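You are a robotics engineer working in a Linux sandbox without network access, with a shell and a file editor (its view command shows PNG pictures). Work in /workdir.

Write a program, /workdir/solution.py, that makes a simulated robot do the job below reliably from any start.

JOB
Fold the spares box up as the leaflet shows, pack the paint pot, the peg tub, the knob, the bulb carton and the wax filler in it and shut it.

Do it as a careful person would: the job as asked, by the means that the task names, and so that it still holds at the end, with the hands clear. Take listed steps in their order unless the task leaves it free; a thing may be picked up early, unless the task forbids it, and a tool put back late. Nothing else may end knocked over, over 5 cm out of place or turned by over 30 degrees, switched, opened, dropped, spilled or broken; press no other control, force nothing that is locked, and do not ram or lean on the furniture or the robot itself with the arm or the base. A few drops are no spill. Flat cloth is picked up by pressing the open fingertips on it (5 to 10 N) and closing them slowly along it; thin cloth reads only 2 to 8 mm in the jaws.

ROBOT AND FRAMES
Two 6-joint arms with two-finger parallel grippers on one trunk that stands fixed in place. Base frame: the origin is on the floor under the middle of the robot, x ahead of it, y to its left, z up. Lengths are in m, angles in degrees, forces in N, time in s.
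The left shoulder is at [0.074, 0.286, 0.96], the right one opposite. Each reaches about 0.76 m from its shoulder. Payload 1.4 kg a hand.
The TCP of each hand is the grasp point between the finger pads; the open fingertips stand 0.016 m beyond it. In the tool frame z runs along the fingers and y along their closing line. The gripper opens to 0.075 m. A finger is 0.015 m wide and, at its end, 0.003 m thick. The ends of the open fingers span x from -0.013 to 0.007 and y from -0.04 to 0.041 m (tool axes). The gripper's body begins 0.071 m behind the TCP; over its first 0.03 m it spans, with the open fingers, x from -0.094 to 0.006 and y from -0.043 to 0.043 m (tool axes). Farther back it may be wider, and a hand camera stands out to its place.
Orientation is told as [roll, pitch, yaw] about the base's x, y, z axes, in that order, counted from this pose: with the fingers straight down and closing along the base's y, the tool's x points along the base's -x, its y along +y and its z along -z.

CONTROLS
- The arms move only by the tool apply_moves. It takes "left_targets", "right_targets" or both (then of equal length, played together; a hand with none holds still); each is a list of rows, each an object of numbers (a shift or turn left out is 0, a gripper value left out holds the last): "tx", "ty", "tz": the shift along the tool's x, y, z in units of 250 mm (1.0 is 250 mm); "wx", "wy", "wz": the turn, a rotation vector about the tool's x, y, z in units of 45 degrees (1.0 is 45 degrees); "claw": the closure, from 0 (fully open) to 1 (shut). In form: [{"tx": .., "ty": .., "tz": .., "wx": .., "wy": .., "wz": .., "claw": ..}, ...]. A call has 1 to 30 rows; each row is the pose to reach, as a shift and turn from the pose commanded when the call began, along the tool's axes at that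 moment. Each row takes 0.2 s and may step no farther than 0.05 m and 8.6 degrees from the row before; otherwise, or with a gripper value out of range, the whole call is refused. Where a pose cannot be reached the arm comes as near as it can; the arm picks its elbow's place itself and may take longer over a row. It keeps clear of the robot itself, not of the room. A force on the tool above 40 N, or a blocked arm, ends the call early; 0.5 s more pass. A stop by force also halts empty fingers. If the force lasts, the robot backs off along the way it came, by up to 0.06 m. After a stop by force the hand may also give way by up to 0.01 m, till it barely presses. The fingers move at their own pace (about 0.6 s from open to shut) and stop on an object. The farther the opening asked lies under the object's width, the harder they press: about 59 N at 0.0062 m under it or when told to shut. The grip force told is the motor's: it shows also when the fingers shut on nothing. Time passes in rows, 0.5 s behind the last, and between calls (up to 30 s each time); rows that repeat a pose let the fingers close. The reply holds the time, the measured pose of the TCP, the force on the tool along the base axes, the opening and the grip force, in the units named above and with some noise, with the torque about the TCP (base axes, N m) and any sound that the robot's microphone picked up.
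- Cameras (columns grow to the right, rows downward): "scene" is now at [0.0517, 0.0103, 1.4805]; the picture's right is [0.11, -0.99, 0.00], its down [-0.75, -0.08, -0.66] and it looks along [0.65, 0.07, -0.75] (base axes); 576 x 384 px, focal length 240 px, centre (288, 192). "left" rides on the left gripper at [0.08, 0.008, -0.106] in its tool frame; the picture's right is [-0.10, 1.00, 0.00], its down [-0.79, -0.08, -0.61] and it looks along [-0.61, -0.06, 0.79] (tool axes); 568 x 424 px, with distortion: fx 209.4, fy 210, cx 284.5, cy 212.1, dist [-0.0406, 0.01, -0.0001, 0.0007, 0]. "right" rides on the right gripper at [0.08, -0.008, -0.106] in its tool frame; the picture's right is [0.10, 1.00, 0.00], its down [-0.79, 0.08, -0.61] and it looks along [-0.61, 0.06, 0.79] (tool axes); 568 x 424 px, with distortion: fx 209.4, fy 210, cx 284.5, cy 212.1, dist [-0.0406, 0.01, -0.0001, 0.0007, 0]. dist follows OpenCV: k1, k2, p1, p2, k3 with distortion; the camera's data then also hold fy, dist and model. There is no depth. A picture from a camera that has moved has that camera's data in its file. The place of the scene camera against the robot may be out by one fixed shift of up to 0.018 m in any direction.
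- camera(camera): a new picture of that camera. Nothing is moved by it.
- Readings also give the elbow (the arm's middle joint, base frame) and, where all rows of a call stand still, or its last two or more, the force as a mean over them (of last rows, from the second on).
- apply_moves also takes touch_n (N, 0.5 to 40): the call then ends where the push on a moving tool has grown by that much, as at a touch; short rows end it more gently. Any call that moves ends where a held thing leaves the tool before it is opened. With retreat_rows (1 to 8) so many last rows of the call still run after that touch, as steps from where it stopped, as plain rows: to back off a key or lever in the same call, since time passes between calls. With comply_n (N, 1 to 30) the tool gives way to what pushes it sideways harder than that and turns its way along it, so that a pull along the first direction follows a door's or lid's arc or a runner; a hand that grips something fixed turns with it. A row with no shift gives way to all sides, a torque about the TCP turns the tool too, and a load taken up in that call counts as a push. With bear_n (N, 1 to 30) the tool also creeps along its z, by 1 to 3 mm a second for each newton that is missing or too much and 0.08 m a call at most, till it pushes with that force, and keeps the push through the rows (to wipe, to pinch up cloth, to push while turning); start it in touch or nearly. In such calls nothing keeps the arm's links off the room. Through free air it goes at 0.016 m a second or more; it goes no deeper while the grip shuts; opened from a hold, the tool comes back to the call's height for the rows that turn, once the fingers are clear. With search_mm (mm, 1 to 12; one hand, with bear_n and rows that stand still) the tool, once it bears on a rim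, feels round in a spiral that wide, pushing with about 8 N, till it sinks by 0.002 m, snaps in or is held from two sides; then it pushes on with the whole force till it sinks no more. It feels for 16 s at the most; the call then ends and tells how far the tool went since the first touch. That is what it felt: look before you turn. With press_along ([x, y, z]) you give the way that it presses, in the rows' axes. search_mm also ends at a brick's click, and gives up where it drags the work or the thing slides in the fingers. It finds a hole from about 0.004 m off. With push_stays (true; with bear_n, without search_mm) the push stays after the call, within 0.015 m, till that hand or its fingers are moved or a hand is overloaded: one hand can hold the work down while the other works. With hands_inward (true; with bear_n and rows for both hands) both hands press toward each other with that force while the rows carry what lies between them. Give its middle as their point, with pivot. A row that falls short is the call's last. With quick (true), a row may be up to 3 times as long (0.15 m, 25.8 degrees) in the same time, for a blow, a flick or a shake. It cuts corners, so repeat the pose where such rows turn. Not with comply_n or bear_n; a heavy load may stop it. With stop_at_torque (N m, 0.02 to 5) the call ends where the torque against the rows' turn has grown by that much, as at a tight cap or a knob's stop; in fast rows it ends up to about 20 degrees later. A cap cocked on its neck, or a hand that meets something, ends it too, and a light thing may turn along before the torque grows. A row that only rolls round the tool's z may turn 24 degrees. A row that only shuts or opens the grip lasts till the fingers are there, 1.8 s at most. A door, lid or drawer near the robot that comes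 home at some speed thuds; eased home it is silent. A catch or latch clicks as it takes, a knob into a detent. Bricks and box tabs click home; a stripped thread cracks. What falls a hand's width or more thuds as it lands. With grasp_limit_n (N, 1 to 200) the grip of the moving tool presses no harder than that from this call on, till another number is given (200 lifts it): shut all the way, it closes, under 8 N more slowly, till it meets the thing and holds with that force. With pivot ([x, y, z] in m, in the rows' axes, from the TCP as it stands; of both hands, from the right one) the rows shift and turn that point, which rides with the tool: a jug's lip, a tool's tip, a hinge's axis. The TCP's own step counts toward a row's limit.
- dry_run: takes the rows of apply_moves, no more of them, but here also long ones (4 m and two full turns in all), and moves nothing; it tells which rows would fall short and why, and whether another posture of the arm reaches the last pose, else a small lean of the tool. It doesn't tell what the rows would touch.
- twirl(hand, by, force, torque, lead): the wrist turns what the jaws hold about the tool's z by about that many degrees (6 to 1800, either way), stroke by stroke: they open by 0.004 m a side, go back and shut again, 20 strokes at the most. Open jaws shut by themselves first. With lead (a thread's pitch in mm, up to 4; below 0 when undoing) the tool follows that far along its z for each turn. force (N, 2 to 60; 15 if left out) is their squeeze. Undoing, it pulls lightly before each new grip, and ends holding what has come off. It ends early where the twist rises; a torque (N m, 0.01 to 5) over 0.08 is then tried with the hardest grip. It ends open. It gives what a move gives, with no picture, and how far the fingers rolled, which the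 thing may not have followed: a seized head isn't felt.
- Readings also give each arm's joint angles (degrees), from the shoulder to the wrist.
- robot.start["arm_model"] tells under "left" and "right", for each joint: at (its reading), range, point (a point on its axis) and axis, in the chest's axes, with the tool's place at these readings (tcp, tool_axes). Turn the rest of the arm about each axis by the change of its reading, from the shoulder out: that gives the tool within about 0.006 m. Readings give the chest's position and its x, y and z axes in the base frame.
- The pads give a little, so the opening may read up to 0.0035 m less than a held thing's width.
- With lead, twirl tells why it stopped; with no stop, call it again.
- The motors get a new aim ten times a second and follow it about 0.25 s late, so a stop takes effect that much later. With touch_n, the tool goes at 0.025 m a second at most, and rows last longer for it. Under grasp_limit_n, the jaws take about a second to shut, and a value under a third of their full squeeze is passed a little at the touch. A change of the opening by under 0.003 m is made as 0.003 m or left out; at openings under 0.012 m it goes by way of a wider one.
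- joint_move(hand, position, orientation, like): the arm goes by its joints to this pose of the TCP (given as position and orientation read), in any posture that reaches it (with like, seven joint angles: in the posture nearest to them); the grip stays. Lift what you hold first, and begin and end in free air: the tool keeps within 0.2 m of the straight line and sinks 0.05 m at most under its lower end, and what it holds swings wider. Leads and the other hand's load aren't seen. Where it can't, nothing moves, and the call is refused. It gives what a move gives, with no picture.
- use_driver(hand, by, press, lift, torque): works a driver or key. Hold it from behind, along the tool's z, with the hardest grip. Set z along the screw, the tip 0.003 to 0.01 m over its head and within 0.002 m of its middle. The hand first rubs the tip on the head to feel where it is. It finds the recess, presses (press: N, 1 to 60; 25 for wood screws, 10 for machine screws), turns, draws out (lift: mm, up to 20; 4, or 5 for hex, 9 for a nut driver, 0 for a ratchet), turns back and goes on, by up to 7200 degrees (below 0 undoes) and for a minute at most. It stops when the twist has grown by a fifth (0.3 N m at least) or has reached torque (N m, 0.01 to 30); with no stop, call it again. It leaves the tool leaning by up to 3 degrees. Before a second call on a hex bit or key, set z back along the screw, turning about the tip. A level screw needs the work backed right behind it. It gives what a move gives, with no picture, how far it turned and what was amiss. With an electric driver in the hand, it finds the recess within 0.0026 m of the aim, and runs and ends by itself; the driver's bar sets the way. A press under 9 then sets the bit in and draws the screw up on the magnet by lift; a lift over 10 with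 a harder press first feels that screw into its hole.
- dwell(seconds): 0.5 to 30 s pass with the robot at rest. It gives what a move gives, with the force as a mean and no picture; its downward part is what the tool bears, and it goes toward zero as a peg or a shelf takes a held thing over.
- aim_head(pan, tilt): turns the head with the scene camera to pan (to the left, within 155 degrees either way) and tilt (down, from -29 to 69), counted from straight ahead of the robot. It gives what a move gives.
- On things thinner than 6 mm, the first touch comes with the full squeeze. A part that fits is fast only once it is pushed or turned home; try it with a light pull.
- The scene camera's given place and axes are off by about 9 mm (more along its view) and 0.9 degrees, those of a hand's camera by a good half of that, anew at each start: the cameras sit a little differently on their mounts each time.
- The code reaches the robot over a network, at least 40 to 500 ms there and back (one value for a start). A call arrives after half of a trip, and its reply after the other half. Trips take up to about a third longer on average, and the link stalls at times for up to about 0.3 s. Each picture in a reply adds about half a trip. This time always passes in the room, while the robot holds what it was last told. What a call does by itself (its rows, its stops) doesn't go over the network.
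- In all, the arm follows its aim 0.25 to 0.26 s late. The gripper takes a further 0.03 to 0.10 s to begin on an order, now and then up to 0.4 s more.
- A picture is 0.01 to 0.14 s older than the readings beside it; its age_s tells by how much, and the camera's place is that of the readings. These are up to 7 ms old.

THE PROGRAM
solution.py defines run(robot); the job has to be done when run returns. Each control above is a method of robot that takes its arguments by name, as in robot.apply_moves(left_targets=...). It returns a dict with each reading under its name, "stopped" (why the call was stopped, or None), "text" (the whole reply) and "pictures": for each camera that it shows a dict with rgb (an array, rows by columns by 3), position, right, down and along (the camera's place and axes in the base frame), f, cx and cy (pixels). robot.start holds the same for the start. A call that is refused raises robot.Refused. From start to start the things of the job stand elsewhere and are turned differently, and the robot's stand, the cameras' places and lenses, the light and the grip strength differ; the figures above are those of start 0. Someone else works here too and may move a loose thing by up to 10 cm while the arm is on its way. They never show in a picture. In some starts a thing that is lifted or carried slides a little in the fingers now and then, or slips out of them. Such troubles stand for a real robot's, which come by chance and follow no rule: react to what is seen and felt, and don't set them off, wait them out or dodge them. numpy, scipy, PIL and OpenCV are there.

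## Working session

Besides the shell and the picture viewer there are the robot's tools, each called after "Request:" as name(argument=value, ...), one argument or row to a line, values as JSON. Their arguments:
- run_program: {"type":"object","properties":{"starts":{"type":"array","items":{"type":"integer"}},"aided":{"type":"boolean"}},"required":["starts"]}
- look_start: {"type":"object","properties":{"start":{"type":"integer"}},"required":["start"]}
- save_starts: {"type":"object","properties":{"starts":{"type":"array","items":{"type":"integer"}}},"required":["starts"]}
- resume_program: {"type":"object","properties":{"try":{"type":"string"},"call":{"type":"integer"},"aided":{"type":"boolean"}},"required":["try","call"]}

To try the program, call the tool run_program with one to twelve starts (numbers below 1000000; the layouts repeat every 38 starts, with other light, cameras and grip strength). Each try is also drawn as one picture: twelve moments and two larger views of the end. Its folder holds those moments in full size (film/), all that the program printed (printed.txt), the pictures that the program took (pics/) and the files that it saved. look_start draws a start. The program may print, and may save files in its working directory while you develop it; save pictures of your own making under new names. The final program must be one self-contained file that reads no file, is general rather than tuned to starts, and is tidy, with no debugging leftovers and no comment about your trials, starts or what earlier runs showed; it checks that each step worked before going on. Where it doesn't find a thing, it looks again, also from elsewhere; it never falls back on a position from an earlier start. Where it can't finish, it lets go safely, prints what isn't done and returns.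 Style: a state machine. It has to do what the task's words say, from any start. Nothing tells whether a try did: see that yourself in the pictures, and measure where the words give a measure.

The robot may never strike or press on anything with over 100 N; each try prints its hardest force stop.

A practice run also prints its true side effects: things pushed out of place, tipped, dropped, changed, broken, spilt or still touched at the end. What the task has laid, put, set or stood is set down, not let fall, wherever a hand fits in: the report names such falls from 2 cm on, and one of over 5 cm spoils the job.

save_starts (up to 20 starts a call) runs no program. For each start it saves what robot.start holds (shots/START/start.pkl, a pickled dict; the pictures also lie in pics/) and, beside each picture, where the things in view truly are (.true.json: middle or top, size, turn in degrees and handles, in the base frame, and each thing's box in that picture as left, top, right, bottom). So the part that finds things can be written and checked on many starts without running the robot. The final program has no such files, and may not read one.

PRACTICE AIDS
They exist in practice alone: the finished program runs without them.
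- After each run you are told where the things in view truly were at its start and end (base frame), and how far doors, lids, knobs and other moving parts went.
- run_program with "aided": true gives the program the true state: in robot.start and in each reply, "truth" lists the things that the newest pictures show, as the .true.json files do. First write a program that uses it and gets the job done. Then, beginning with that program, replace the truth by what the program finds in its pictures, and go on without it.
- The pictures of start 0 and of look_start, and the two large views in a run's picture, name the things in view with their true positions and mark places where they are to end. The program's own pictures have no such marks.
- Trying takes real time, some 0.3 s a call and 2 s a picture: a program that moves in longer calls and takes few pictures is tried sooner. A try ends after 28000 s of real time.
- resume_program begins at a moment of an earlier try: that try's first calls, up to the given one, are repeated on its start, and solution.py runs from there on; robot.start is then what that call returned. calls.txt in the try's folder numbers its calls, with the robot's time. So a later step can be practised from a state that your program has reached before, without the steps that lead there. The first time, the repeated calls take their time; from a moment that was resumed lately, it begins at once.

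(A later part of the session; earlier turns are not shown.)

```bash
cd /workdir && cat src/6_folds.py
```

```text
# ---------------------------------------------------------------------------------------------
# The folds. Each is written in the box frame; `do` is a Rehearsal or the Performer.
#
# A fresh crease is stiff and springs flat again unless it is bent past about 30 degrees. After
# that it is soft, and comes back to about two thirds of the fold: so all folds go well past square.
# ---------------------------------------------------------------------------------------------

PIN_Y = SIDE_Y + 0.012
SET_TIME = 7  # seconds for which a fold is held
ONE_CARD, DOUBLE_WALL = (0.001, 0.006), (0.005, 0.013)  # what the jaws read on them

# The flaps that are folded by gripping and twisting: the way up, how far, and a frame on the crease.
Flap = collections.namedtuple('Flap', 'side over crease')
FLAPS = {'left side': Flap(LEFT, 137, shift(0, SIDE_Y, CARD / 2)),
         'right side': Flap(RIGHT, 137, shift(0, -SIDE_Y, CARD / 2)),
         'left lid wing': Flap(LEFT, 148, shift(0.19, WING_Y, CARD / 2)),
         'right lid wing': Flap(RIGHT, 148, shift(0.19, -WING_Y, CARD / 2)),
         'lid flap': Flap(LEFT, 120, shift(FLAP_X, 0, CARD / 2) @ turn(Z, -90))}


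def flap_grip(name, angle, pitch, along=0.0):
    """Fingers on both faces of a flap that stands at this angle."""
    side, _, crease = FLAPS[name]
    return crease @ turn(X, side * angle) @ shift(along, side * 0.019) @ leaning(side, 90, pitch)


def wall_grip(side, angle, pitch):
    return flap_grip(f'{SIDE_NAME[side]} side', angle, pitch)


def between_ears(pitch):
    """Where on a side wall the wedge-shaped fingers are as far from one ear as from the other."""
    return 0.0007 * (pitch - 20)


def front_grip(side, lean, along=0.035):
    """Fingers on both faces of the finished front wall."""
    return shift(-0.0735, side * along, 0.022) @ leaning(side, lean, 0, -90 * side)


def wall_holds(box):
    """For each wall that stands, grips on it and what the jaws should read."""
    styles = [(pitch, along + between_ears(pitch)) for along in (0, -0.027, 0.027) for pitch in (15, 0, 30, -20)]
    holds = [([flap_grip(name, box.angles[name], *style) for style in styles], ONE_CARD)
             for name in ('left side', 'right side') if box.angles[name] > 60]
    if box.is_locked('inner wall'):
        holds.append(([front_grip(side, lean, 0.0) for lean in (0, 20, -20) for side in SIDE_NAME],
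                      DOUBLE_WALL))
    return holds


def tipping_hold(side, wall, slant):
    """A grip on the front wall or on this hand's side wall, and what the jaws should read."""
    if wall == 'front':
        return front_grip(side, slant), DOUBLE_WALL
    return shift(x=0.036 + between_ears(slant)) @ wall_grip(side, 89, slant), ONE_CARD


def nosed_up(angle):
    """The box tipped on its front edge, so that the lid leaves the table."""
    return turn(Y, -angle, (-0.078, 0, 0))


def take(do, side, pose, gap, reads):
    """Come down over a wall, check on the way that the box still lies there, and grip it."""
    do.reach(side, backed(pose, 0.055), gap)
    do.look(side)
    do.move(side, [pose], gap)
    do.grip(side, reads)


def take_side_wall(do, side, pitch):
    take(do, side, wall_grip(side, do.angle(f'{SIDE_NAME[side]} side'), pitch), 0.04, ONE_CARD)


def let_go(do, side, pose, gap=0.025):
    do.jaws(side, gap)
    do.move(side, [backed(pose, 0.055)])
    do.leave(side)


def pin_pose(side, y, pitch):
    return shift(0, y, CARD) @ leaning(side, 20, pitch)


def pin(do, side, pose, force):
    """Hold the card down with closed fingers."""
    do.reach(side, backed(pose, 0.06), 0.0)
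    do.look(side)
    do.move(side, [raised(pose, 0.01)])
    do.press(side, pose, force)
    return pose


def unpin(do, side, pose):
    do.move(side, [pose], step=0.008)
    do.move(side, [backed(pose, 0.07)])


def pad_on_edge(side, along, pitch, lean=6, twist=15):
    """Open jaws over one side of the flat blank, the outer finger's pad against its edge. The
    twist puts the pad's lower corner first, so that it does not ride up on the card."""
    return (shift(along, side * EDGE_Y) @ turn(Z, side * twist) @ turn(Y, -pitch) @ leaning(side, lean)
            @ shift(y=-side * FULL_GAP / 2))


def off_edge(side, hold, height):
    return shift(0, side * 0.013, height) @ hold


def meet_edge(do, side, hold, squeezes):
    """Draw a fingertip along the table up to the blank's edge, and press on that ever harder."""
    do.move(side, [off_edge(side, hold, 0.012)])
    do.press(side, off_edge(side, hold, 0), 2)
    for squeeze in squeezes:
        do.push(side, [hold], [[0, -side * squeeze, -2 - 0.25 * squeeze]], 0.008)


def start_side_by_edge(do, side, pin_pitch, pitch, along):
    """Pin one side and lift the blank by its other edge, till that side's crease has given."""
    def lift(angles, squeeze):
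        cos, sin = cos_sin(angles)
        radius, raising = SIDE_Y + EDGE_Y, np.minimum(angles / 12, 2)
        poses = (shift(0, side * radius * (1 - cos), radius * sin)
                 @ [pad_on_edge(-side, along, pitch + 0.5 * angle, 6 - 0.35 * angle) for angle in angles])
        forces = np.c_[0 * cos, side * (squeeze * cos + raising * sin), raising * cos - squeeze * sin]
        do.push(-side, list(poses), forces, 0.008)
        do.arrived(-side, poses[-1], 0.02)

    hold = pad_on_edge(-side, along, pitch)
    do.reach(-side, off_edge(-side, hold, 0.06), FULL_GAP)
    pinned = pin(do, side, pin_pose(side, side * PIN_Y, pin_pitch), 18)
    meet_edge(do, -side, hold, (3, 6, 9))
    lift(span(4, 12), 9)
    lift(span(20, 52), 8)
    do.wait(SET_TIME)
    lift(span(40, 2), 6)
    do.move(-side, [off_edge(-side, hold, 0.01), off_edge(-side, hold, 0.06)])
    unpin(do, side, pinned)


def start_side_by_wall(do, side, pin_pitch, pitch, along):
    """Pin one side and lift the blank by the opposite wall, till that side's crease has given."""
    def lifted(angle):
        return (turn(X, -side * angle, (0, side * SIDE_Y, CARD / 2)) @ shift(along)
                @ wall_grip(-side, 85 - 0.7 * angle, pitch))

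    take(do, -side, shift(along) @ wall_grip(-side, do.angle(f'{SIDE_NAME[-side]} side'), pitch), 0.04, ONE_CARD)
    pinned = pin(do, side, pin_pose(side, side * PIN_Y, pin_pitch), 18)
    do.move(-side, [lifted(angle) for angle in span(0, 60)])
    do.wait(SET_TIME)
    do.move(-side, [lifted(angle) for angle in span(60, 0)])
    let_go(do, -side, lifted(0))
    unpin(do, side, pinned)


def scoop_pose(name, lean, pitch, gap, out, height, along=0.0):
    """Open jaws aslant before a flap, the lower fingertip so far out from the crease."""
    side, _, crease = FLAPS[name]
    pose = crease @ shift(along, side * out, height - CARD / 2) @ leaning(side, lean, pitch)
    return pose @ shift(y=np.sign(pose[2, 1]) * gap / 2)


def twist_up(do, side, name, grip, first, top):
    """Fold a gripped flap right over, which presses the rest of the box on the table."""
    last = min(88, 0.69 * top)
    do.move(side, [grip(angle) for angle in span(first, top)])
    do.wait(SET_TIME)
    do.move(side, [grip(angle) for angle in span(top, last)])
    do.expect({name: 0.69 * top - 15})
    do.jaws(side, 0.025)
    do.move(side, [raised(grip(last), 0.055)])


def fold_further(do, name, side, pitch):
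    """Take a flap that stands already, but not upright enough, and fold it right over."""
    grip, first = partial(flap_grip, name, pitch=pitch), np.clip(do.angle(name) + 10, 55, 90)
    take(do, side, grip(first), 0.05, ONE_CARD)
    twist_up(do, side, name, grip, first, FLAPS[name].over)


def fold_side(do, side, pitch, along, helper_pitch, helper_along):
    name = f'{SIDE_NAME[side]} side'
    scoop = partial(scoop_pose, name, 42, pitch, 0.03, along=along)
    grip = partial(flap_grip, name, pitch=pitch, along=along)
    if do.angle(name) < 6.5:
        by_wall = do.angle(f'{SIDE_NAME[-side]} side') > 50
        start = start_side_by_wall if by_wall else start_side_by_edge
        start(do, side, min(pitch - 5, 20), helper_pitch, helper_along)
        do.expect({name: 13})
        if by_wall:  # the box can be slid by that wall, so the rest may be done elsewhere
            return
    do.reach(side, scoop(0.062, 0.05), 0.03)
    pinned = pin(do, -side, shift(helper_along) @ pin_pose(-side, 0.0, min(helper_pitch + 5, 35)), 10)
    do.look(side)
    do.move(side, [scoop(0.06, 0.014)])
    floor = do.table_offset(side, scoop(0.06, 0.003)) + 0.003
    skim = np.interp(do.angle(name), (8, 18), (0.002, 0.006))
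    path = ((0.058, skim), (0.038, skim), (0.028, 0.009), (0.02, 0.022), (0.012, 0.034), (0.006, 0.02))
    do.move(side, [scoop(out, floor + height) for out, height in path], step=0.008)
    do.move(side, [grip(48)])
    do.grip(side, ONE_CARD)
    unpin(do, -side, pinned)
    do.leave(-side)
    twist_up(do, side, name, grip, 48, FLAPS[name].over)


def fold_ear(do, side, end, pitch, helper_pitch):
    """Twist an ear in while the other hand holds the opposite wall. The jaws start askew to it."""
    name, wall = f'{SIDE_NAME[side]} {end} ear', f'{SIDE_NAME[side]} side'
    way = -1 if end == 'front' else 1

    def grip(wall_angle, angle, jaw_angle):
        panel = Box(np.eye(4), {wall: wall_angle, name: angle}).frame(name)
        askew_by = turn(Y, -way * (jaw_angle - angle))
        return (panel @ shift(way * (EAR_X + 0.022), side * 0.13, CARD / 2) @ askew_by
                @ turn(X, -90 * side) @ turn(Z, 90 - 90 * way) @ leaning(side, 0, pitch))

    take_side_wall(do, -side, helper_pitch)
    first = do.angle(name)
    jaws = max(45, first)
    do.reach(side, backed(grip(do.angle(wall), first, jaws), 0.05), 0.07)
    do.look(side)
    do.move(side, [grip(do.angle(wall), first, jaws)])
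    do.move(side, [grip(77, first + (jaws - first) / 3, jaws)], 0.0)
    do.grip(side, ONE_CARD)
    do.move(side, [grip(76, angle, angle) for angle in span(jaws, 140)])
    do.wait(SET_TIME)
    do.move(side, [grip(76, angle, angle) for angle in span(140, 85)])
    do.expect({name: 80})
    let_go(do, side, grip(76, 85, 85))
    let_go(do, -side, wall_grip(-side, do.angle(f'{SIDE_NAME[-side]} side'), helper_pitch))


def raise_front_wall(do, side, slide, pitch):
    """Stand the box on its nose: the table then folds the front wall up."""
    def tipped(angle):
        nose = shift(slide * angle / 85, 0, -0.004 * min(1, angle / 10))
        wall = upright + (89 - upright) * min(1, angle / 20)
        return nose @ turn(Y, -angle, (-WALL_X, 0, CARD / 2)) @ shift(x=0.01) @ wall_grip(side, wall, pitch)

    upright = do.angle(f'{SIDE_NAME[side]} side')
    take(do, side, tipped(0), 0.04, ONE_CARD)
    do.move(side, [tipped(angle) for angle in span(0, 85)])
    do.wait(SET_TIME)
    do.move(side, [tipped(angle) for angle in span(85, 0)])
    do.expect({'front wall': 40})
    let_go(do, side, tipped(0))


def roll_front_wall(do, side, lean, helper_pitch):
    """Push the front flap up and over the ears with the back of a finger, then pinch it home."""
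    def inner_tip(x, z, gap, y=0.04):
        pose = shift(x, side * y, z) @ leaning(side, lean, 0, -90 * side)
        return pose @ shift(y=-np.sign(pose[0, 1]) * gap / 2)

    def behind_edge(angle):
        cos, sin = cos_sin(angle)
        return -WALL_X - 0.1 * cos - 0.004, 0.1 * sin - 0.013

    def over_wall(angle):
        cos, sin = cos_sin(angle)
        return -0.0735 + 0.036 * sin, 0.05 + 0.036 * cos

    take_side_wall(do, -side, helper_pitch)
    do.move(-side, [wall_grip(-side, 90, helper_pitch)])
    first = min(do.angle('front wall'), 60)
    x, z = behind_edge(first)
    do.reach(side, inner_tip(x - 0.018, z + 0.05, 0), 0.0)
    path = [(x - 0.018, z)] + [behind_edge(angle) for angle in span(first, 90, 12)]
    do.move(side, [inner_tip(*at, 0) for at in path + [over_wall(0)]], step=0.012)
    do.lever(side, [inner_tip(*over_wall(angle), 0) for angle in span(-15, 45, 3)], 0.01, 14)
    path = [over_wall(65), (-0.04, 0.055), (-0.043, 0.042), (-0.044, 0.03)]
    do.steer(side, [inner_tip(*at, 0.05) for at in path], 0.028, 0.05)
    do.expect({'front wall': 90, 'wall top': 70, 'inner wall': 30})
    let_go(do, -side, wall_grip(-side, 90, helper_pitch))
    for x, z, gap in ((-0.05, 0.025, 0.04), (-0.052, 0.01, 0.036), (-0.056, -0.003, 0.029),
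                      (-0.06, -0.008, 0.022), (-0.062, 0.017, 0.02)):
        do.move(side, [inner_tip(x, z, gap, 0.03)], gap, step=0.012)
    click_inner_wall(do, side, lean)


def click_inner_wall(do, side, lean):
    """Pinch the double wall, and let the pads creep down it: they drag the tabs into their slots."""
    low = raised(front_grip(side, lean, 0.03), -0.007)
    do.grip(side, (DOUBLE_WALL[0], 0.03))
    for squeeze in (15, 12, 20, 20):
        do.jaws(side, 0.028)
        do.sink(side, low)
        if do.pinch(side, 0.0088):
            do.jaws(side, 0.0, squeeze)
            for force in span(squeeze, 1.65 * squeeze, 3.5):
                do.press(side, low, force)
                if do.heard('click') or do.tip(side)[2] < 0.005:
                    break
            do.move(side, [low], step=0.008)
        if do.heard('click'):
            break
    else:
        raise Setback('the tabs did not click home')
    do.expect(TRAY)
    let_go(do, side, low, 0.03)


def fold_lid_flap(do, name, pitch, holder, share):
    """One hand tips the box, so that the other gets a finger under a flap of the lid."""
    side = FLAPS[name].side
    scoop, grip = partial(scoop_pose, name, 45, pitch), partial(flap_grip, name, pitch=pitch)
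    hold, reads = tipping_hold(-side, *holder)
    do.reach(side, scoop(FULL_GAP, 0.075, 0.06), FULL_GAP)
    take(do, -side, hold, 0.035, reads)
    do.look(side)
    do.move(side, [scoop(FULL_GAP, 0.075, 0.018)])
    do.move(-side, [nosed_up(8.5 if name == 'lid flap' else 11) @ hold])
    do.move(side, [scoop(FULL_GAP, 0.018, 0.018)], step=0.012)
    do.move(-side, [hold])
    do.move(side, [scoop(0.03, out, 0.02) for out in (0.014, 0.006)], 0.03, step=0.008)
    do.move(side, [grip(45)])
    do.grip(side, ONE_CARD)
    let_go(do, -side, hold, 0.03)
    twist_up(do, side, name, grip, 45, 95 + share * (FLAPS[name].over - 95))


def behind_lid(side, angle, x, pitch, y=0.075, off=0.003, crease=0.0):
    """Closed fingers from one side at the outer face of the lid, raised in all by this angle."""
    crease = max(crease, angle - 90)
    lid = Box(np.eye(4), {'back wall': angle - crease, 'lid': crease}).frame('lid')
    tip = carry(lid, np.array([[x, side * y, -off]]))[0]
    return shift(*tip) @ leaning(side, 48, pitch - min(angle, 110) / 5)


def raise_back_wall(do, side, pitch, lean, along):
    """Tip the box, put closed fingers under the lid close to the back wall, and lever it up."""
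    def rod(angle, **place):
        return behind_lid(side, angle, 0.165, pitch, **place)

    hold = front_grip(-side, lean, along)
    do.reach(side, raised(rod(0, y=0.15), 0.07), 0.0)
    take(do, -side, hold, 0.035, DOUBLE_WALL)
    do.look(side)
    do.move(-side, [nosed_up(9) @ hold])
    do.move(side, [rod(0, y=0.15, off=-0.007), rod(0, y=0.085, off=-0.007)], step=0.012)
    do.move(-side, [raised(hold, -0.012)])
    do.lever(side, [rod(angle) for angle in span(6, 87, 2)], 0.015, 12)
    do.wait(SET_TIME)
    do.move(side, [rod(angle, off=0.01) for angle in span(80, 40, 20)] + [rod(35, y=0.17, off=0.02)])
    do.expect({'back wall': 42, 'lid': 2})
    let_go(do, -side, hold, 0.03)


def astride(side, point, gap, lean, pitch=20):
    """Jaws that close along the box's x, with the front fingertip at a point."""
    pose = shift(*point) @ leaning(side, lean, pitch, -90 * side)
    return pose @ shift(y=np.sign(pose[0, 1]) * gap / 2)


def push_lid(do, side, pitch, last):
    """Push the lid from behind till it has been raised by this angle. Returns the hand's pose."""
    def rod(angle, off=0.003):
        x, y = (np.interp(angle, (70, 115), ends) for ends in ((0.22, 0.225), (0.075, 0.035)))
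        return behind_lid(side, angle, x, pitch, y, off, crease)

    first, crease = do.box.raised_lid(), do.angle('lid')
    do.move(side, [rod(first, 0.035)])
    do.lever(side, [rod(angle) for angle in span(min(first, last) - 8, last, 2)], 0.02, 8)
    return rod


def shut_lid(do, side, pitch, lean):
    """Crease the lid while the other hand holds the box, bring it over, and tuck its flap in."""
    def beside_lid():
        return behind_lid(side, do.box.raised_lid(), 0.22, pitch, 0.15, 0.035, do.angle('lid'))

    if do.angle('lid') < 10:
        hold = front_grip(-side, 40, 0.06)
        do.reach(side, beside_lid(), 0.0)
        take(do, -side, hold, 0.035, DOUBLE_WALL)
        do.look(side)
        rod = push_lid(do, side, pitch, 127)
        do.wait(3)
        do.move(side, [rod(angle, 0.012) for angle in span(120, 60, 12)])
        do.expect({'back wall': 48, 'lid': 15})
        do.move(side, [beside_lid()])
        do.move(-side, [hold])
        let_go(do, -side, hold, 0.03)
    do.reach(side, beside_lid(), 0.0)
    stop = astride(-side, (-0.081, side * 0.03, 0.02), 0, lean, 40)
    do.reach(-side, shift(-0.02, 0, 0.04) @ stop, 0.0)
    do.look(-side)
    do.move(-side, [shift(-0.01) @ stop, stop], step=0.01)
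    rod = push_lid(do, side, pitch, 153)
    do.expect({'back wall': 89, 'lid': 64})
    tuck_flap(do, side, lean, stop, rod(153, 0.04))


def tuck_flap(do, side, lean, stop, clear):
    """One finger keeps the lid down and the other bends the flap in behind the front wall, while
    the other hand backs the box up. The flap's spring then holds the lid shut."""
    def jaws_at(x, z, gap=0.038):
        return astride(-side, (x, -side * 0.01, z), gap, lean)

    backing = astride(side, (0.089, side * 0.01, 0.025), 0, 25, 0)
    do.move(-side, [shift(-0.035) @ stop, jaws_at(-0.125, 0.14), jaws_at(-0.075, 0.145)], 0.038)
    do.look(-side)
    do.move(-side, [jaws_at(-0.072, 0.115), jaws_at(-0.073, 0.088)], step=0.01)
    do.move(side, [clear, shift(0.025, 0, 0.07) @ backing, shift(0.02) @ backing])
    do.move(side, [backing], step=0.008)
    do.steer(-side, [jaws_at(*at) for at in ((-0.065, 0.085), (-0.057, 0.081), (-0.057, 0.071),
                                             (-0.058, 0.061), (-0.059, 0.053))], 0.012)
    do.move(-side, [jaws_at(-0.075, 0.055), jaws_at(-0.09, 0.052)], step=0.008)
    do.press(-side, jaws_at(-0.09, 0.037), 5)
    do.wait(SET_TIME)
    do.expect(SHUT)
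    do.move(side, [shift(0.02) @ backing, shift(0.025, 0, 0.07) @ backing])
    do.move(-side, [jaws_at(-0.09, 0.04), jaws_at(-0.095, 0.11)], step=0.01)


def press_lid(do, side, pitch, lean):
    """Press a lid whose flap is in all the way down."""
    pose = shift(-0.05, side * 0.01, 0.048) @ leaning(side, lean, pitch)
    do.reach(side, raised(pose, 0.07), 0.0)
    do.look(side)
    do.press(side, pose, 6)
    do.wait(SET_TIME)
    do.expect(SHUT)
    do.move(side, [pose, raised(pose, 0.07)], step=0.01)
```

```bash
cd /workdir && cat src/7_performer.py src/9_job.py
```

```text
# ---------------------------------------------------------------------------------------------
# Carrying the steps out
# ---------------------------------------------------------------------------------------------

class Performer:
    """Carries steps out with the rig, and keeps track of the box."""

    def __init__(self, rig, planner, box):
        self.rig, self.planner, self.box = rig, planner, box

    def angle(self, name):
        return self.box.angles[name]

    def expect(self, angles):
        self.box = self.box.changed(angles)

    def move(self, side, poses, gap=None, step=0.02):
        self.rig.move(side, self.box.pose @ np.array(poses), gap, step)

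    def travel(self, side, pose, gap=None, **load):
        """Take a hand through free air to a pose in the work frame."""
        rig, goal = self.rig, self.rig.arms[side].nearest_joints(pose)
        rig.swing(side, self.planner.route(side, rig.joints(side), goal, rig.joints(-side), self.box,
                                           **load), gap)

    def reach(self, side, pose, gap):
        self.travel(side, self.box.pose @ pose, gap)

    def leave(self, side):
        if norm(vector_from(inv(self.rig.pose(side)) @ parked_pose(side))) > 0.06:
            self.travel(side, parked_pose(side), FULL_GAP)

    def higher_first(self):
        return sorted(SIDE_NAME, key=lambda side: -self.rig.pose(side)[2, 3])

    def withdraw(self):
        """Ease off, let go, draw back and park. A hand that is stopped tries again later."""
        rig = self.rig
        for side in SIDE_NAME:
            with contextlib.suppress(Setback):
                rig.move(side, [rig.pose(side)])
        for side in SIDE_NAME:
            if rig.grip_force(side) > 5 and rig.gap(side) > ONE_CARD[0]:
                with contextlib.suppress(Setback):
                    rig.jaws(side, rig.gap(side) + 0.022)
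        for back, aside in ((0.04, 0), (0, 0), (0, 0.04)):
            for side in self.higher_first():
                clear = shift(y=aside * side) @ backed(rig.pose(side), back)
                if rig.pose(side)[2, 3] < (0.15 if back else 0.06):
                    with contextlib.suppress(Setback):
                        rig.move(side, [clear, raised(clear, 0.06)], step=0.012)
        for side in self.higher_first() * 2:
            with contextlib.suppress(Setback):
                self.leave(side)

    def tip(self, side):
        return (inv(self.box.pose) @ self.rig.pose(side))[:3, 3]

    def arrived(self, side, pose, within):
        if norm(self.tip(side) - pose[:3, 3]) > within:
            raise Setback(f'the {SIDE_NAME[side]} hand has slipped off the card')

    def table_offset(self, side, pose):
        """Press lightly on the table, and tell how much higher than in this pose the hand stays."""
        self.press(side, raised(pose, -0.003), 2)
        return np.clip(self.tip(side)[2] - pose[2, 3], -0.002, 0.008)

    def wait(self, seconds):
        self.rig.wait(seconds)

    def jaws(self, side, gap, force=200):
        return self.rig.jaws(side, gap, force)

    def heard(self, sound):
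        """Whether there was such a sound since the hands last came clear."""
        return sound in self.rig.sounds

    def grip(self, side, reads):
        gap = self.rig.jaws(side, 0.0)
        if not reads[0] < gap < reads[1]:
            raise Setback(f'the jaws read {gap * 1000:.0f} mm where they should hold the card')

    def aims(self, side, poses, forces):
        """Where to aim a hand for it to push with these forces at these poses of the box frame."""
        forces = np.array(forces) @ self.box.pose[:3, :3].T
        return [self.rig.arms[side].pushing(self.box.pose @ pose, force) for pose, force in zip(poses, forces)]

    def push(self, side, poses, forces, step=0.01):
        self.rig.move(side, self.aims(side, poses, forces), step=step)

    def press(self, side, pose, force):
        self.push(side, [pose], [-force * Z], 0.005)

    def lever(self, side, path, stride, most):
        """Follow a path against a crease, with no more than so many newtons. The arms are soft:
        the hand is led on from where it has got to, and the box gives with the hand that holds it."""
        path = np.array(path)
        points = path[:, :3, 3]
        lengths = np.r_[0, np.cumsum(norm(np.diff(points, axis=0), axis=1))]
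        tangents = unit(np.gradient(points, axis=0))
        rest, held_at = self.box.pose, self.rig.pose(-side)[:2, 3]
        force, last = 0.0, -stride
        while force <= most:
            self.box = self.box.changed(pose=shift(*self.rig.pose(-side)[:2, 3] - held_at) @ rest)
            at = norm(points - self.tip(side), axis=1).argmin()
            if lengths[at] > lengths[-1] - stride / 4:
                return
            gain, last = (lengths[at] - last) / stride, max(last, lengths[at])
            force = max(0.0, force + np.interp(gain, (0.2, 0.9, 2), (1, 0, -1.5)))
            ahead = min(np.searchsorted(lengths, lengths[at] + stride), len(path) - 1)
            self.push(side, [path[ahead]], [force * tangents[(at + ahead) // 2]], 0.015)
        if lengths[at] < lengths[-1] - stride:
            raise Setback('the card does not give way')

    def steer(self, side, path, most, gap=None):
        """Bring the fingertips to each pose in turn, against springy card, by aiming beyond it:
        by so much at the most, or more towards the lid. The box gives with the other hand."""
        rest, held_at, lead = self.box.pose, self.rig.pose(-side)[:2, 3], np.zeros(3)
        for pose in path:
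            for _ in range(4):
                self.move(side, [shift(*lead) @ pose], gap, step=0.008)
                self.box = self.box.changed(pose=shift(*self.rig.pose(-side)[:2, 3] - held_at) @ rest)
                miss = pose[:3, 3] - self.tip(side)
                lead = np.clip(lead + 0.8 * miss, -most, [0.03, most, most])
                if norm(miss) < 0.002:
                    break

    def sink(self, side, pose):
        """Lower the hand against friction, no harder than it takes to get to the pose."""
        for force in range(0, 12, 2):
            self.press(side, pose, force)
            if self.tip(side)[2] < pose[2, 3] + 0.001:
                break
        self.move(side, [pose])

    def pinch(self, side, gap):
        """Squeeze and ease off, over and over, till the jaws come this close. Tells if they did."""
        for _ in range(12):
            if self.jaws(side, 0.0) < gap and self.rig.grip_force(side) > 42:
                return True
            self.jaws(side, self.rig.gap(side) + 0.004)
        return False

    def look(self, side):
        """Find the box again as this hand sees it, just before the hand goes for it."""
        pictures = [self.rig.picture(side), self.rig.picture()]
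        sighting = Sighting(self.box, pictures, (OWN_CAMERA, OTHER_CAMERA), 0.35)
        if sighting.share < 0.55 or distance_between(place_of(sighting.box.pose), place_of(self.box.pose)) > 0.03:
            raise Setback('the box is not where it was')
        self.box = sighting.box

    def inspect(self, doubtful=None):
        """Find the box and how far its creases are folded, and park the hands. Returns pictures."""
        order = self.higher_first()
        for views in (watching_pose, facing_pose):
            pictures = []
            for side in order:
                self.travel(side, views(side), FULL_GAP)
            for side in order:
                pictures.append(self.rig.picture(side))
                self.leave(side)
            pictures.insert(0, self.rig.picture())
            sighting = find_box(self.box, pictures, doubtful)
            if sighting.share > 0.62:
                self.box, self.rig.sounds = sighting.box, ''
                return pictures
        raise Setback('the box is not to be seen')

    def slide(self, goal):
        """Slide the box towards a place, as far as the hands can without a new hold."""
        holds, reads, path = self.planner.slide_holds(self.box, self.planner.slide_path(self.box, goal))
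        for side, hold in holds.items():
            if reads:
                take(self, side, hold, 0.04, reads)
            else:
                self.reach(side, off_edge(side, hold, 0.05), FULL_GAP)
                self.look(side)
        path += (place_of(self.box.pose) - path[0]) * np.linspace(1, 0, len(path))[:, None]
        shifts = inv(self.box.pose) @ placed(*path.T)
        if reads:
            self.move(side, shifts @ hold, step=0.015)
            self.box = self.box.changed(pose=placed(*path[-1]))
            let_go(self, side, hold)
        else:
            self.slide_blank(holds, shifts)

    def slide_blank(self, holds, shifts):
        """Carry the flat blank over the table between the pads of both hands. A fingertip that
        digs in is aimed higher, and one that leaves the table lower."""
        for side, hold in holds.items():
            meet_edge(self, side, hold, [0.5])
        levels, rises = {side: self.tip(side)[2] for side in holds}, dict.fromkeys(holds, 0.0)
        for pose in self.box.pose @ shifts:
            self.box = self.box.changed(pose=pose)
            self.rig.move_together({
                side: self.aims(side, [raised(hold, rises[side])], [[0, -4 * side, -1.5]])
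                for side, hold in holds.items()}, step=0.012)
            for side in holds:
                digs, floats = self.rig.upward_force(side) - 5, self.tip(side)[2] - levels[side] - 0.001
                rises[side] += min(0.001 * digs, 0.006) if digs > 0 else -np.clip(floats, 0, 0.003)
        self.rig.move_together({
            side: self.box.pose @ [off_edge(side, hold, height) for height in (0.004, 0.06)]
            for side, hold in holds.items()}, step=0.01)


# ---------------------------------------------------------------------------------------------
# The job as a state machine: each state is a method that returns the next one
# ---------------------------------------------------------------------------------------------

# A task: a crease and the angles of it at which the task is due, its moves, and the styles in
# which these can be made, the best first.
Task = collections.namedtuple('Task', 'crease due step styles')
STANDS = 35  # from this angle on, the jaws get round a flap without a scoop


def side_task(side):
    return Task(f'{SIDE_NAME[side]} side', (-90, STANDS), partial(fold_side, side=side),
                dict(pitch=(20, 30, 8, 38, -5), along=(0, -0.04, 0.04),
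                     helper_pitch=(15, 30, 0, 40), helper_along=(0, 0.035, -0.045)))


def ear_task(side, end, due=(-90, 60)):
    return Task(f'{SIDE_NAME[side]} {end} ear', due, partial(fold_ear, side=side, end=end),
                dict(pitch=(0, 10, -10, 20, -20), helper_pitch=(20,)))


def lid_flap_task(name):
    return Task(name, (-90, STANDS), partial(fold_lid_flap, name=name),
                dict(pitch=(30, 38, 20), share=(1, 0),
                     holder=(('front', 0), ('front', 20), ('side', 5), ('side', -10))))


def further_task(name, least):
    return Task(name, (STANDS, least), partial(fold_further, name=name),
                dict(side=(LEFT, RIGHT), pitch=(30, 20, 38, 10)))


# The leaflet's steps in their order; the tasks within one step are free.
LEAFLET = [
    {f'{name} further': further_task(name, 62) for name in ('left side', 'right side')},
    {f'{name} side': side_task(side) for side, name in SIDE_NAME.items()},
    {f'{name} {end} ear': ear_task(side, end)
     for side, name in SIDE_NAME.items() for end in ('front', 'back')},
    {'front wall': Task('front wall', (-90, 18), raise_front_wall,
                        dict(side=(LEFT, RIGHT), slide=(0.09, 0.05, 0.12), pitch=(-15,)))},
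    {'inner wall': Task('inner wall', None, roll_front_wall,
                        dict(side=(RIGHT, LEFT), lean=(0, 10), helper_pitch=(0, -15, 15)))},
    {name: lid_flap_task(name) for name in ('lid flap', 'left lid wing', 'right lid wing')},
    {f'{name} further': further_task(name, least)
     for name, least in (('lid flap', 55), ('left lid wing', 78), ('right lid wing', 78))},
    {f'{name} back ear further': ear_task(side, 'back', (60, 74)) for side, name in SIDE_NAME.items()},
    {'back wall': Task('back wall', (-90, 25), raise_back_wall,
                       dict(side=(LEFT, RIGHT), pitch=(20, 30), lean=(0, 20), along=(0.04,)))},
    {'packing': Task(None, None, reach_into_box,
                     dict(side=(RIGHT, LEFT), pitch=(10, 25), heading=(0, 45)))},
    {'shutting': Task('lid', (-90, 160), shut_lid,
                      dict(side=(LEFT, RIGHT), pitch=(25, 35, 15), lean=(10, 20, 0)))},
    {'pressing': Task('lid', (160, 174), press_lid,
                      dict(side=(LEFT, RIGHT), pitch=(20, 35), lean=(10, 30)))}]
TASKS = {name: task for step in LEAFLET for name, task in step.items()}
LAST_STEPS = LEAFLET[-4:]  # all that can still be done once the lid has left the table
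MOST_TRIES, MOST_SETBACKS = 7, 30


class Job:
    def __init__(self, robot):
        self.rig = Rig(robot)
        self.room = self.planner = self.do = self.packer = None
        self.due = self.task = self.style = self.just_folded = None
        self.tries = collections.Counter()

    def run(self, state):
        while state:
            try:
                state = state()
            except Setback as setback:
                print(f'Setback: {setback}.')
                self.tries['setbacks'] += 1
                state = self.recover if self.tries['setbacks'] < MOST_SETBACKS else self.give_up

    def survey(self):
        """Clear the view, and find the blank, the table's edges and what else stands there."""
        rig = self.rig
        for side, arm in rig.arms.items():
            x, y, _ = rig.pose(side)[:3, 3]
            bearing = np.degrees(np.arctan2(y - arm.foot[1], 0.25))
            lifted = shift(max(x, 0.3), y, 0.3) @ turn(Z, bearing) @ leaning(side, pitch=30)
            rig.swing(side, [arm.joints_for(lifted), arm.joints_for(parked_pose(side))], FULL_GAP)
        rig.aim_head(HEAD_PANS[self.tries['setbacks'] % len(HEAD_PANS)])
        rig.scene_error, rig.colours = np.eye(4), {}
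        picture = rig.picture()
        blank, poses, _ = fit_box(search_blank(picture), [picture],
                                  np.r_[0.02, 0.02, 4, FIXED_CREASES], [(0.012, 0.015)],
                                  (0.02, 0.02, 0.01, 0.006, 0.003, 0.003))
        found, expected = agreement(blank, [picture], poses).sum(1)
        if found < max(60, 0.7 * expected):
            raise Setback('the flat blank is not to be seen')
        rig.scene_error, picture.pose = inv(picture.pose) @ poses[0], poses[0]
        rig.colours[None] = picture.card_colours(blank)
        self.room = Room(picture, blank)
        self.planner = Planner(rig, self.room)
        self.do = Performer(rig, self.planner, blank)
        self.packer = Packer(self.do)
        for name in SPARES:
            self.packer.find(name, [picture], 0.2)
        return self.calibrate

    def calibrate(self):
        """Let each hand see the blank from all sides, to learn where the hands truly are."""
        rig, blank, sightings, fingertips = self.rig, self.do.box, [], {}
        for side in rig.arms:
            pictures = []
            for pose in self.planner.calibration_views(side, blank):
                self.do.travel(side, pose, FULL_GAP)
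                pictures.append(rig.picture(side))
                sighting = sight_blank(pictures[-1], blank)
                if sighting:
                    sightings.append((side, pictures[-1], *sighting))
                    if sum(seen[0] == side for seen in sightings) == 1:
                        calibrate(rig, sightings, fingertips)
            self.do.leave(side)
            colours = [picture.colours for by, picture, *_ in sightings if by == side]
            if len(colours) < 5:
                raise Setback('the blank was not seen often enough')
            fingertips[side], rig.colours[side] = fingertip_pixels(pictures), np.median(colours, 0)
        picture = rig.picture()
        found, expected = agreement(blank, [picture], [picture.pose]).sum(1)
        if found < 0.7 * expected:
            raise Setback('the blank was moved')
        calibrate(rig, sightings, fingertips)
        self.due = []
        return self.inspect

    def inspect(self):
        """See how far the job has got, and take up the first step that is not done."""
        pictures = self.do.inspect(self.just_folded)
        self.just_folded = None
        if self.do.box.raised_lid() < 75:
            self.packer.take_stock(pictures)
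        for step in LAST_STEPS if self.do.box.raised_lid() > 25 else LEAFLET:
            self.due = [name for name in step if self.is_due(name)]
            if self.due:
                return self.position
        print('Done: the box is folded, packed and shut.')
        return None

    def is_due(self, name):
        box, task = self.do.box, TASKS[name]
        if name == 'packing':
            return len(self.packer.packed) < len(SPARES)
        if name == 'inner wall':
            return not box.is_locked(name)
        angle = box.raised_lid() if task.crease == 'lid' else box.angles[task.crease]
        return task.due[0] <= angle < task.due[1]

    def best_task(self, plan):
        """Of the tasks that are due, the first with ample room, or else the one with the most."""
        plans = []
        for name in self.due:
            plans.append((*plan(TASKS[name].step, TASKS[name].styles, self.do.box), name))
            if plans[-1][0] > AMPLE - 0.008:
                break
        return max(plans, key=lambda plan: plan[0])

    def position(self):
        """Slide the box to where both arms can do one of the tasks that are due."""
        room, _, self.style, self.task = self.best_task(
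            partial(self.planner.choose, places=place_of(self.do.box.pose)[None]))
        if room < ENOUGH:
            best, place, _, task = self.best_task(self.planner.best_place)
            slides = self.tries[task, 'slide']
            if slides < 2 * MOST_TRIES and (best - room > 0.004 + 0.002 * slides or room < SCANT < best):
                self.tries[task, 'slide'] += 1
                self.do.slide(place)
                return self.inspect
        if self.style is None:
            return self.give_up
        return self.pack if self.task == 'packing' else self.fold

    def fold(self):
        """Make one fold; the next look at the box tells whether it has held."""
        self.tries[self.task] += 1
        if self.tries[self.task] > MOST_TRIES:
            return self.give_up
        self.just_folded = TASKS[self.task].crease
        self.planner.tried[TASKS[self.task].step, *self.style.values()] += 1
        TASKS[self.task].step(self.do, **self.style)
        return self.inspect

    def pack(self):
        """Move one spare into the box, or nearer to it."""
        if self.packer.missing():
            return self.seek
        name, plan = next_transfer(self.planner, self.do.box, self.packer.packed, self.style['side'])
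        self.tries[name] += 1
        if self.tries[name] > 2 * MOST_TRIES:
            return self.give_up
        self.packer.transfer(name, plan)
        return self.inspect

    def seek(self):
        """Look all over the table for what is missing: with the head, then with each hand."""
        def all_found(picture):
            return all([self.packer.find(name, [picture]) for name in self.packer.missing()])

        self.tries['seeking'] += 1
        rig = self.rig
        for side, view in self.packer.search_views():
            self.do.travel(side, view, FULL_GAP)
            found = all_found(rig.picture(side))
            self.do.leave(side)
            if found:
                break
        else:
            for pan in HEAD_PANS[::-1]:
                rig.aim_head(pan)
                all_found(rig.picture())
        if self.tries['seeking'] > 2 * MOST_TRIES or self.packer.missing():
            return self.give_up
        return self.pack

    def recover(self):
        """Let go of everything and draw back."""
        if self.due is None:
            return self.survey
        if self.task == 'inner wall' and self.do.heard('click'):
            self.do.expect(TRAY)
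        self.do.withdraw()
        return self.inspect

    def give_up(self):
        """Let go of everything, and tell what is left to do."""
        if self.due is None:
            print('Not done: anything, as the blank was not found.')
            return None
        self.do.withdraw()
        print('Not done:', ', '.join(name for name in TASKS if self.is_due(name)))
        return None


def run(robot):
    job = Job(robot)
    job.run(job.survey)
```

```bash
cd /workdir && cat src/2_box.py; sed -n 95,272p src/1_geometry.py
```

```text
# ---------------------------------------------------------------------------------------------
# The box: flat panels on creases
# ---------------------------------------------------------------------------------------------

CARD = 0.0028
SIDE_Y, EAR_X, WALL_X, LID_X, FLAP_X, WING_Y = 0.1065, 0.0731, 0.0766, 0.1237, 0.267, 0.1018
EDGE_Y = 0.1537
SIDE_NAME = {LEFT: 'left', RIGHT: 'right'}


def both_halves(half):
    return half + [(x, -y) for x, y in reversed(half)]


def blank_panels():
    """Rows of name, parent, a point on the crease, the crease's axis and the flat outline."""
    rows = [
        ('floor', None, (0, 0), Z, both_halves([(-WALL_X, SIDE_Y), (WALL_X, SIDE_Y)])),
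        ('front wall', 'floor', (-WALL_X, 0), Y, both_halves([(-0.1236, 0.107), (-WALL_X, 0.107)])),
        ('wall top', 'front wall', (-0.1236, 0), Y,
         both_halves([(-0.1304, 0.1035), (-0.1236, 0.1035)])),
        ('inner wall', 'wall top', (-0.1304, 0), Y,
         both_halves([(-0.1765, 0.101), (-0.1304, 0.1035)])),
        ('back wall', 'floor', (WALL_X, 0), -Y, both_halves([(WALL_X, 0.107), (LID_X, 0.107)])),
        ('lid', 'back wall', (LID_X, 0), -Y, both_halves([(LID_X, WING_Y), (FLAP_X, WING_Y)])),
        ('lid flap', 'lid', (FLAP_X, 0), -Y, both_halves([(FLAP_X, 0.0965), (0.3056, 0.087)]))]
    for side, name in SIDE_NAME.items():
        for part, parent, (x, y), axis, outline in (
                ('side', 'floor', (0, SIDE_Y), side * X,
                 [(-EAR_X, SIDE_Y), (-EAR_X, EDGE_Y), (EAR_X, EDGE_Y), (EAR_X, SIDE_Y)]),
                ('front ear', f'{name} side', (-EAR_X, 0), Y,
                 [(-0.134, 0.11), (-0.134, 0.142), (-0.1144, 0.1518), (-EAR_X, 0.1518),
                  (-EAR_X, 0.11)]),
                ('back ear', f'{name} side', (EAR_X, 0), -Y,
                 [(EAR_X, 0.11), (EAR_X, 0.1518), (0.1076, 0.1518), (0.126, 0.142), (0.126, 0.11)]),
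                ('lid wing', 'lid', (0, WING_Y), side * X,
                 [(0.1283, WING_Y), (0.1326, 0.115), (0.144, 0.126), (0.171, 0.141),
                  (0.244, 0.141), (0.2594, WING_Y)])):
            outline = [(u, side * v) for u, v in outline][::side]
            rows.append((f'{name} {part}', parent, (x, side * y), axis, outline))
    return rows


class Blank:
    """The cut of the blank, with points along the panels' edges for matching to pictures."""

    def __init__(self):
        self.names, parents, points, axes, outlines = zip(*blank_panels())
        self.parents = [None if name is None else self.names.index(name) for name in parents]
        self.pivots = np.array([(x, y, CARD / 2) for x, y in points])
        self.axes = np.array(axes)
        self.carried_by = np.eye(len(self.names), dtype=bool)
        self.borders = np.tile([0.0, 0.0, -1.0], (len(self.names), 6, 1))
        self.corners, edges = [], []
        for panel, outline in enumerate(outlines):
            if panel:
                self.carried_by[panel] |= self.carried_by[self.parents[panel]]
            corners = np.array([(x, y, CARD / 2) for x, y in outline])
            self.corners.append(corners)
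            for k, (start, end) in enumerate(zip(corners, np.roll(corners, -1, 0))):
                outward = np.cross(Z, unit(end - start))
                self.borders[panel, k] = [*outward[:2], -outward @ start]
                count = int(norm(end - start) / 0.006)
                edges += [(panel, start + (end - start) * (i + 0.5) / count, outward)
                          for i in range(count)]
        self.edge_panels, self.edge_points, self.edge_outward = map(np.array, zip(*edges))

    def beyond(self, flat):
        """How far points (panels, points, 3), each in its panel's frame, are outside of it."""
        lines = self.borders
        return (flat[..., :2] @ np.swapaxes(lines[..., :2], 1, 2) + lines[:, None, :, 2]).max(-1)


BLANK = Blank()
TRAY = {'front wall': 90, 'wall top': 79, 'inner wall': 100.5, 'left side': 89, 'right side': 89,
        'left front ear': 90, 'right front ear': 90}  # as they lock when the tabs click home
TUCKED = {'lid flap': 88, 'left lid wing': 88, 'right lid wing': 88, 'left back ear': 90,
          'right back ear': 90}
SHUT = TUCKED | {'back wall': 88, 'lid': 93}


class Box:
    """Where the box lies and how far each crease is folded."""

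    def __init__(self, pose, angles=None):
        self.pose = pose
        self.angles = dict.fromkeys(BLANK.names, 0.0) | (angles or {})

    def changed(self, angles=None, pose=None):
        return Box(self.pose if pose is None else pose, self.angles | (angles or {}))

    def raised_lid(self):
        """The lid's angle from where it lay flat: 180 when it is shut."""
        return self.angles['back wall'] + self.angles['lid']

    def is_locked(self, name):
        """Whether a crease is held by other panels, and mostly hidden by them."""
        if name in TRAY:
            return abs(self.angles['inner wall'] - TRAY['inner wall']) < 0.1
        return name in TUCKED and self.raised_lid() > 160

    def frames(self):
        """For each panel, the pose that takes it from the flat blank to where it is."""
        frames = [self.pose]
        for panel, name in list(enumerate(BLANK.names))[1:]:
            fold = turn(BLANK.axes[panel], self.angles[name], BLANK.pivots[panel])
            frames.append(frames[BLANK.parents[panel]] @ fold)
        return np.array(frames)

    def frame(self, name):
        return self.frames()[BLANK.names.index(name)]

    def edges(self):
        """Points on the panels' edges, the way out of the panel there, and its normal."""
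        frames = self.frames()[BLANK.edge_panels]
        points = carry(frames, BLANK.edge_points[:, None])[:, 0]
        outward = np.einsum('nij,nj->ni', frames[:, :3, :3], BLANK.edge_outward)
        return points, outward, frames[:, :3, 2]

    def clearance(self, middles, radii):
        """How far balls (..., balls, 3) are from the card."""
        flat = carry(inv(self.frames()), middles.reshape(-1, 3))
        apart = np.hypot(np.maximum(BLANK.beyond(flat), 0), flat[..., 2] - CARD / 2).min(0)
        return (apart.reshape(middles.shape[:-1]) - radii - CARD / 2).min(-1)

    def first_hit(self, eye, points):
        """The panel that each ray from the eye through a point meets first (-1: none), and
        how far along the way to that point."""
        to_flat = inv(self.frames())
        origin = carry(to_flat, eye[None])
        rays = carry(to_flat, points) - origin
        along = (CARD / 2 - origin[..., 2]) / (rays[..., 2] + 1e-12)
        inside = BLANK.beyond(origin + rays * along[..., None]) < CARD / 2
        along = np.where(inside & (along > 0), along, np.inf)
        nearest = along.min(0)
        return np.where(np.isfinite(nearest), along.argmin(0), -1), nearest


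def in_box(box, points):
    return (abs(carry(inv(box.pose), points)[..., :2]) < [WALL_X, SIDE_Y]).all(-1)


def unit(vectors):
    return vectors / (norm(vectors, axis=-1, keepdims=True) + 1e-12)


def dot(vectors, others):
    return (vectors * others).sum(-1)


def cos_sin(degrees):
    return np.cos(np.radians(degrees)), np.sin(np.radians(degrees))


# ---------------------------------------------------------------------------------------------
# The arms
# ---------------------------------------------------------------------------------------------

FULL_GAP = 0.075
TIP_FROM_TCP = shift(z=0.016)
UPPER_ARM, FOREARM, FOREARM_DROP, WRIST = 0.264, 0.245, 0.06, 0.074
TIP_FROM_WRIST = np.array([0.044, 0.0, 0.1823])
WRIST_TO_TOOL = np.array([[0, 0, 1, 0], [0, 1, 0, 0], [-1, 0, 0, 0], [0, 0, 0, 1.0]])
JOINT_RANGE = np.array([[-148, -88, 2, -88, 2, -118], [173, 118, 175, 88, 178, 118.0]])
EASY_RANGE = JOINT_RANGE + [[1, 1, 22, 1, 1, 1], [-1] * 6]  # nor is the elbow quite straight
BEAM_FRONT, BEAM_TOP, FOOT_TOP = 0.177, 0.875 - TABLE_GUESS, 0.99 - TABLE_GUESS
JOINT_STIFFNESS = np.radians([80, 80, 80, 10, 10, 10])  # N m for each degree
METRES_PER_DEGREE = 0.0025  # weighs the room left in a joint against a clearance

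# Balls (x, y, z, radius) in the hand frame: the gripper's body, the wrist and the camera.
HAND_BALLS = np.array([
    [-0.020, -0.022, -0.108, 0.028], [-0.020, 0.022, -0.108, 0.028],
    [-0.068, -0.022, -0.108, 0.028], [-0.068, 0.022, -0.108, 0.028],
    [-0.044, 0.0, -0.150, 0.035], [-0.044, 0.0, -0.195, 0.038],
    [0.040, 0.0, -0.130, 0.012], [0.085, 0.0, -0.128, 0.026]])
# One finger: x, distance outward from its pad, z, radius.
FINGER_BALLS = np.array([
    [-0.001, 0.001, -0.003, 0.004], [-0.005, 0.002, -0.015, 0.007], [0.0, 0.003, -0.032, 0.007],
    [-0.022, 0.004, -0.032, 0.009], [-0.002, 0.008, -0.058, 0.010], [-0.042, 0.008, -0.058, 0.012]])
FINGER_HULL = np.array([
    [0.007, 0, 0.002], [-0.01, 0, 0.002], [0.007, 0.005, 0.002], [-0.01, 0.005, 0.002],
    [0.009, -0.001, -0.085], [0.009, 0.026, -0.085], [-0.08, 0, -0.085], [-0.08, 0.02, -0.085]])

# The errors of an arm's readings, with the mean and spread expected of each.
ERROR_MEAN = np.r_[[0] * 6, 0, 2, 2, 5, 5, 12, 0, 0, -0.0035, 0, -0.017, 0, [0] * 6]
ERROR_SPREAD = np.r_[[2.3] * 6,  # joint offsets
                     0.1, 4, 4, 5, 6, 6,  # sag, in degrees for each metre of the hand's lever
                     [0.006] * 3, 0.01, 0.01, 0.001,  # the arm's foot
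                     [0.005] * 3, [0.006] * 3]  # the camera's mount


def hand_balls(gap):
    fingers = [FINGER_BALLS * [1, way, 1, 1] + [0, way * gap / 2, 0, 0] for way in (1, -1)]
    return np.vstack(fingers + [HAND_BALLS])


class Arm:
    """Closed-form kinematics of one arm, and what lies between its readings and the truth."""

    def __init__(self, side):
        self.side = side
        self.name = 'left' if side == LEFT else 'right'
        self.foot = np.array([0.06, 0.3 * side, 0.96 - TABLE_GUESS])
        self.axes = np.array([-side * Z, Y, Y, Y, side * Z, -side * Z])
        self.set_errors(ERROR_MEAN, np.eye(4))

    def set_errors(self, errors, stand):
        self.offsets, self.sag = errors[:6], errors[6:12]
        self.stand = stand @ shift(*self.foot) @ pose_from(errors[12:18]) @ shift(*-self.foot)
        self.mount = pose_from(errors[18:])

    def links(self, joints):
        """The frames of the six joints, and that of the hand."""
        seats = (shift(*self.foot), shift(x=0.02), shift(z=UPPER_ARM),
                 shift(FOREARM, 0, FOREARM_DROP), shift(x=WRIST), WRIST_TO_TOOL)
        angles = np.moveaxis(joints - np.array([0, 0, 90, 0, 90, 0]), -1, 0)
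        frames, frame = [], np.eye(4)
        for seat, axis, angle in zip(seats, self.axes, angles):
            frame = frame @ seat @ turn(axis, angle)
            frames.append(frame)
        return frames + [frame @ shift(*TIP_FROM_WRIST)]

    def solve(self, pose):
        """The joint angles for a hand pose, and how far the arm is from full stretch."""
        wrist = pose[..., :3, 3] - pose[..., :3, :3] @ TIP_FROM_WRIST - self.foot
        ahead = unit(wrist * [1, 1, 0])
        across = np.cross(Z, ahead)
        tool_x, fingers = pose[..., :3, 0], pose[..., :3, 2]
        dip = np.arctan2(-fingers[..., 2], (fingers * ahead).sum(-1))
        swing = np.arcsin(np.clip((fingers * across).sum(-1), -1, 1))
        out = (wrist * ahead).sum(-1) - 0.02 - WRIST * np.cos(dip)
        up = wrist[..., 2] + WRIST * np.sin(dip)
        a, b, c = UPPER_ARM, np.hypot(FOREARM, FOREARM_DROP), np.hypot(out, up)
        at_shoulder = np.arccos(np.clip((a * a + c * c - b * b) / (2 * a * c), -1, 1))
        at_elbow = np.arccos(np.clip((a * a + b * b - c * c) / (2 * a * b), -1, 1))
        shoulder = np.pi / 2 - np.arctan2(up, out) - at_shoulder
        elbow = np.pi / 2 + np.arctan2(FOREARM_DROP, FOREARM) - at_elbow
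        unrolled = -ahead * np.sin(dip)[..., None] - Z * np.cos(dip)[..., None]
        roll = np.arctan2((tool_x * np.cross(fingers, unrolled)).sum(-1),
                          (tool_x * unrolled).sum(-1))
        joints = [-self.side * np.arctan2(ahead[..., 1], ahead[..., 0]), shoulder,
                  elbow + np.pi / 2, dip - shoulder - elbow, np.pi / 2 + self.side * swing,
                  -self.side * roll]
        return np.degrees(np.stack(joints, -1)), a + b - c

    def torques(self, joints, force, point=(0.0, 0.0, 0.0)):
        """The torques about the joints of a force at a point of the hand."""
        *frames, hand = self.links(joints)
        point = carry(hand, np.array([point]))[..., 0, :]
        return np.stack([(np.cross(frame[..., :3, :3] @ axis, point - frame[..., :3, 3]) * force).sum(-1)
                         for frame, axis in zip(frames, self.axes)], -1)

    def misreading(self, joints):
        """By how much the joints truly stand off these readings."""
        return self.offsets + self.sag * self.torques(joints, -Z, (-0.03, 0.0, -0.126))

    def true_pose(self, joints):
        return self.stand @ self.links(joints + self.misreading(joints))[-1]

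    def joints_for(self, pose):
        """The readings at which the hand truly is at a pose."""
        joints = self.solve(inv(self.stand) @ pose)[0]
        return joints - self.misreading(joints - self.offsets)

    def nearest_joints(self, pose):
        """The readings for a pose, or for a slightly different one if it is just out of reach."""
        def misfit(joints):
            return vector_from(inv(pose) @ self.true_pose(joints)) / np.repeat([0.012, 0.35], 3)

        joints = self.joints_for(pose)
        if (joints == np.clip(joints, *EASY_RANGE)).all():
            return joints
        fit = least_squares(misfit, np.clip(joints, *EASY_RANGE), bounds=EASY_RANGE, ftol=1e-4)
        if norm(fit.fun) > 1:
            raise Setback(f'the {self.name} hand cannot reach')
        return fit.x

    def pushing(self, pose, force):
        """Where to aim the soft arm so that the fingertips stay at a pose and push with a force."""
        joints = self.nearest_joints(pose)
        return self.true_pose(joints + self.torques(joints, force) / JOINT_STIFFNESS)

    def digging(self, poses, ways):
        """How hard fingertips that rub these ways over the table are dug into it by friction, as
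        the joints give. Near 1 they jam."""
        joints = self.reach(poses)[0]
        lifting = self.torques(joints, Z) / JOINT_STIFFNESS
        return dot(lifting, self.torques(joints, ways)) / dot(lifting, self.torques(joints, Z))

    def reach(self, pose):
        """Rough readings for a pose, and the room that is left in the joints and in stretch."""
        joints, stretch = self.solve(inv(self.stand) @ pose)
        joints = joints - self.offsets
        to_stop = np.minimum(joints - JOINT_RANGE[0], JOINT_RANGE[1] - joints).min(-1)
        return joints, np.minimum(to_stop * METRES_PER_DEGREE, 1.5 * stretch)

    def balls(self, joints):
        """The middles and radii of balls that cover the hand and the forearm."""
        frames = self.links(joints)
        hand = np.vstack([[0.0, 0.0, -0.02, 0.02], HAND_BALLS])
        forearm = np.array([[0.0, 0, 0, 0.055], [0.08, 0, 0.055, 0.04], [0.16, 0, 0.06, 0.035],
                            [FOREARM, 0, FOREARM_DROP, 0.04]])
        middles = [carry(frames[-1], hand[:, :3]), carry(frames[2], forearm[:, :3])]
        return np.concatenate(middles, -2), np.r_[hand[:, 3], forearm[:, 3]]


def trunk_clearance(middles, radii):
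    """How far balls are from the beam that carries the arms and from the arms' feet."""
    x, y, z = np.moveaxis(middles, -1, 0)
    beam = np.hypot(np.maximum(x - BEAM_FRONT, 0), np.maximum(z - BEAM_TOP, 0))
    foot = np.hypot(np.maximum(np.hypot(x - 0.06, abs(y) - 0.3) - 0.075, 0),
                    np.maximum(z - FOOT_TOP, 0))
    return (np.minimum(beam, foot) - radii).min(-1)


def ball_clearance(middles, radii, other_middles, other_radii):
    apart = norm(middles[..., :, None, :] - other_middles[..., None, :, :], axis=-1)
    return (apart - radii[:, None] - other_radii).min((-1, -2))
```

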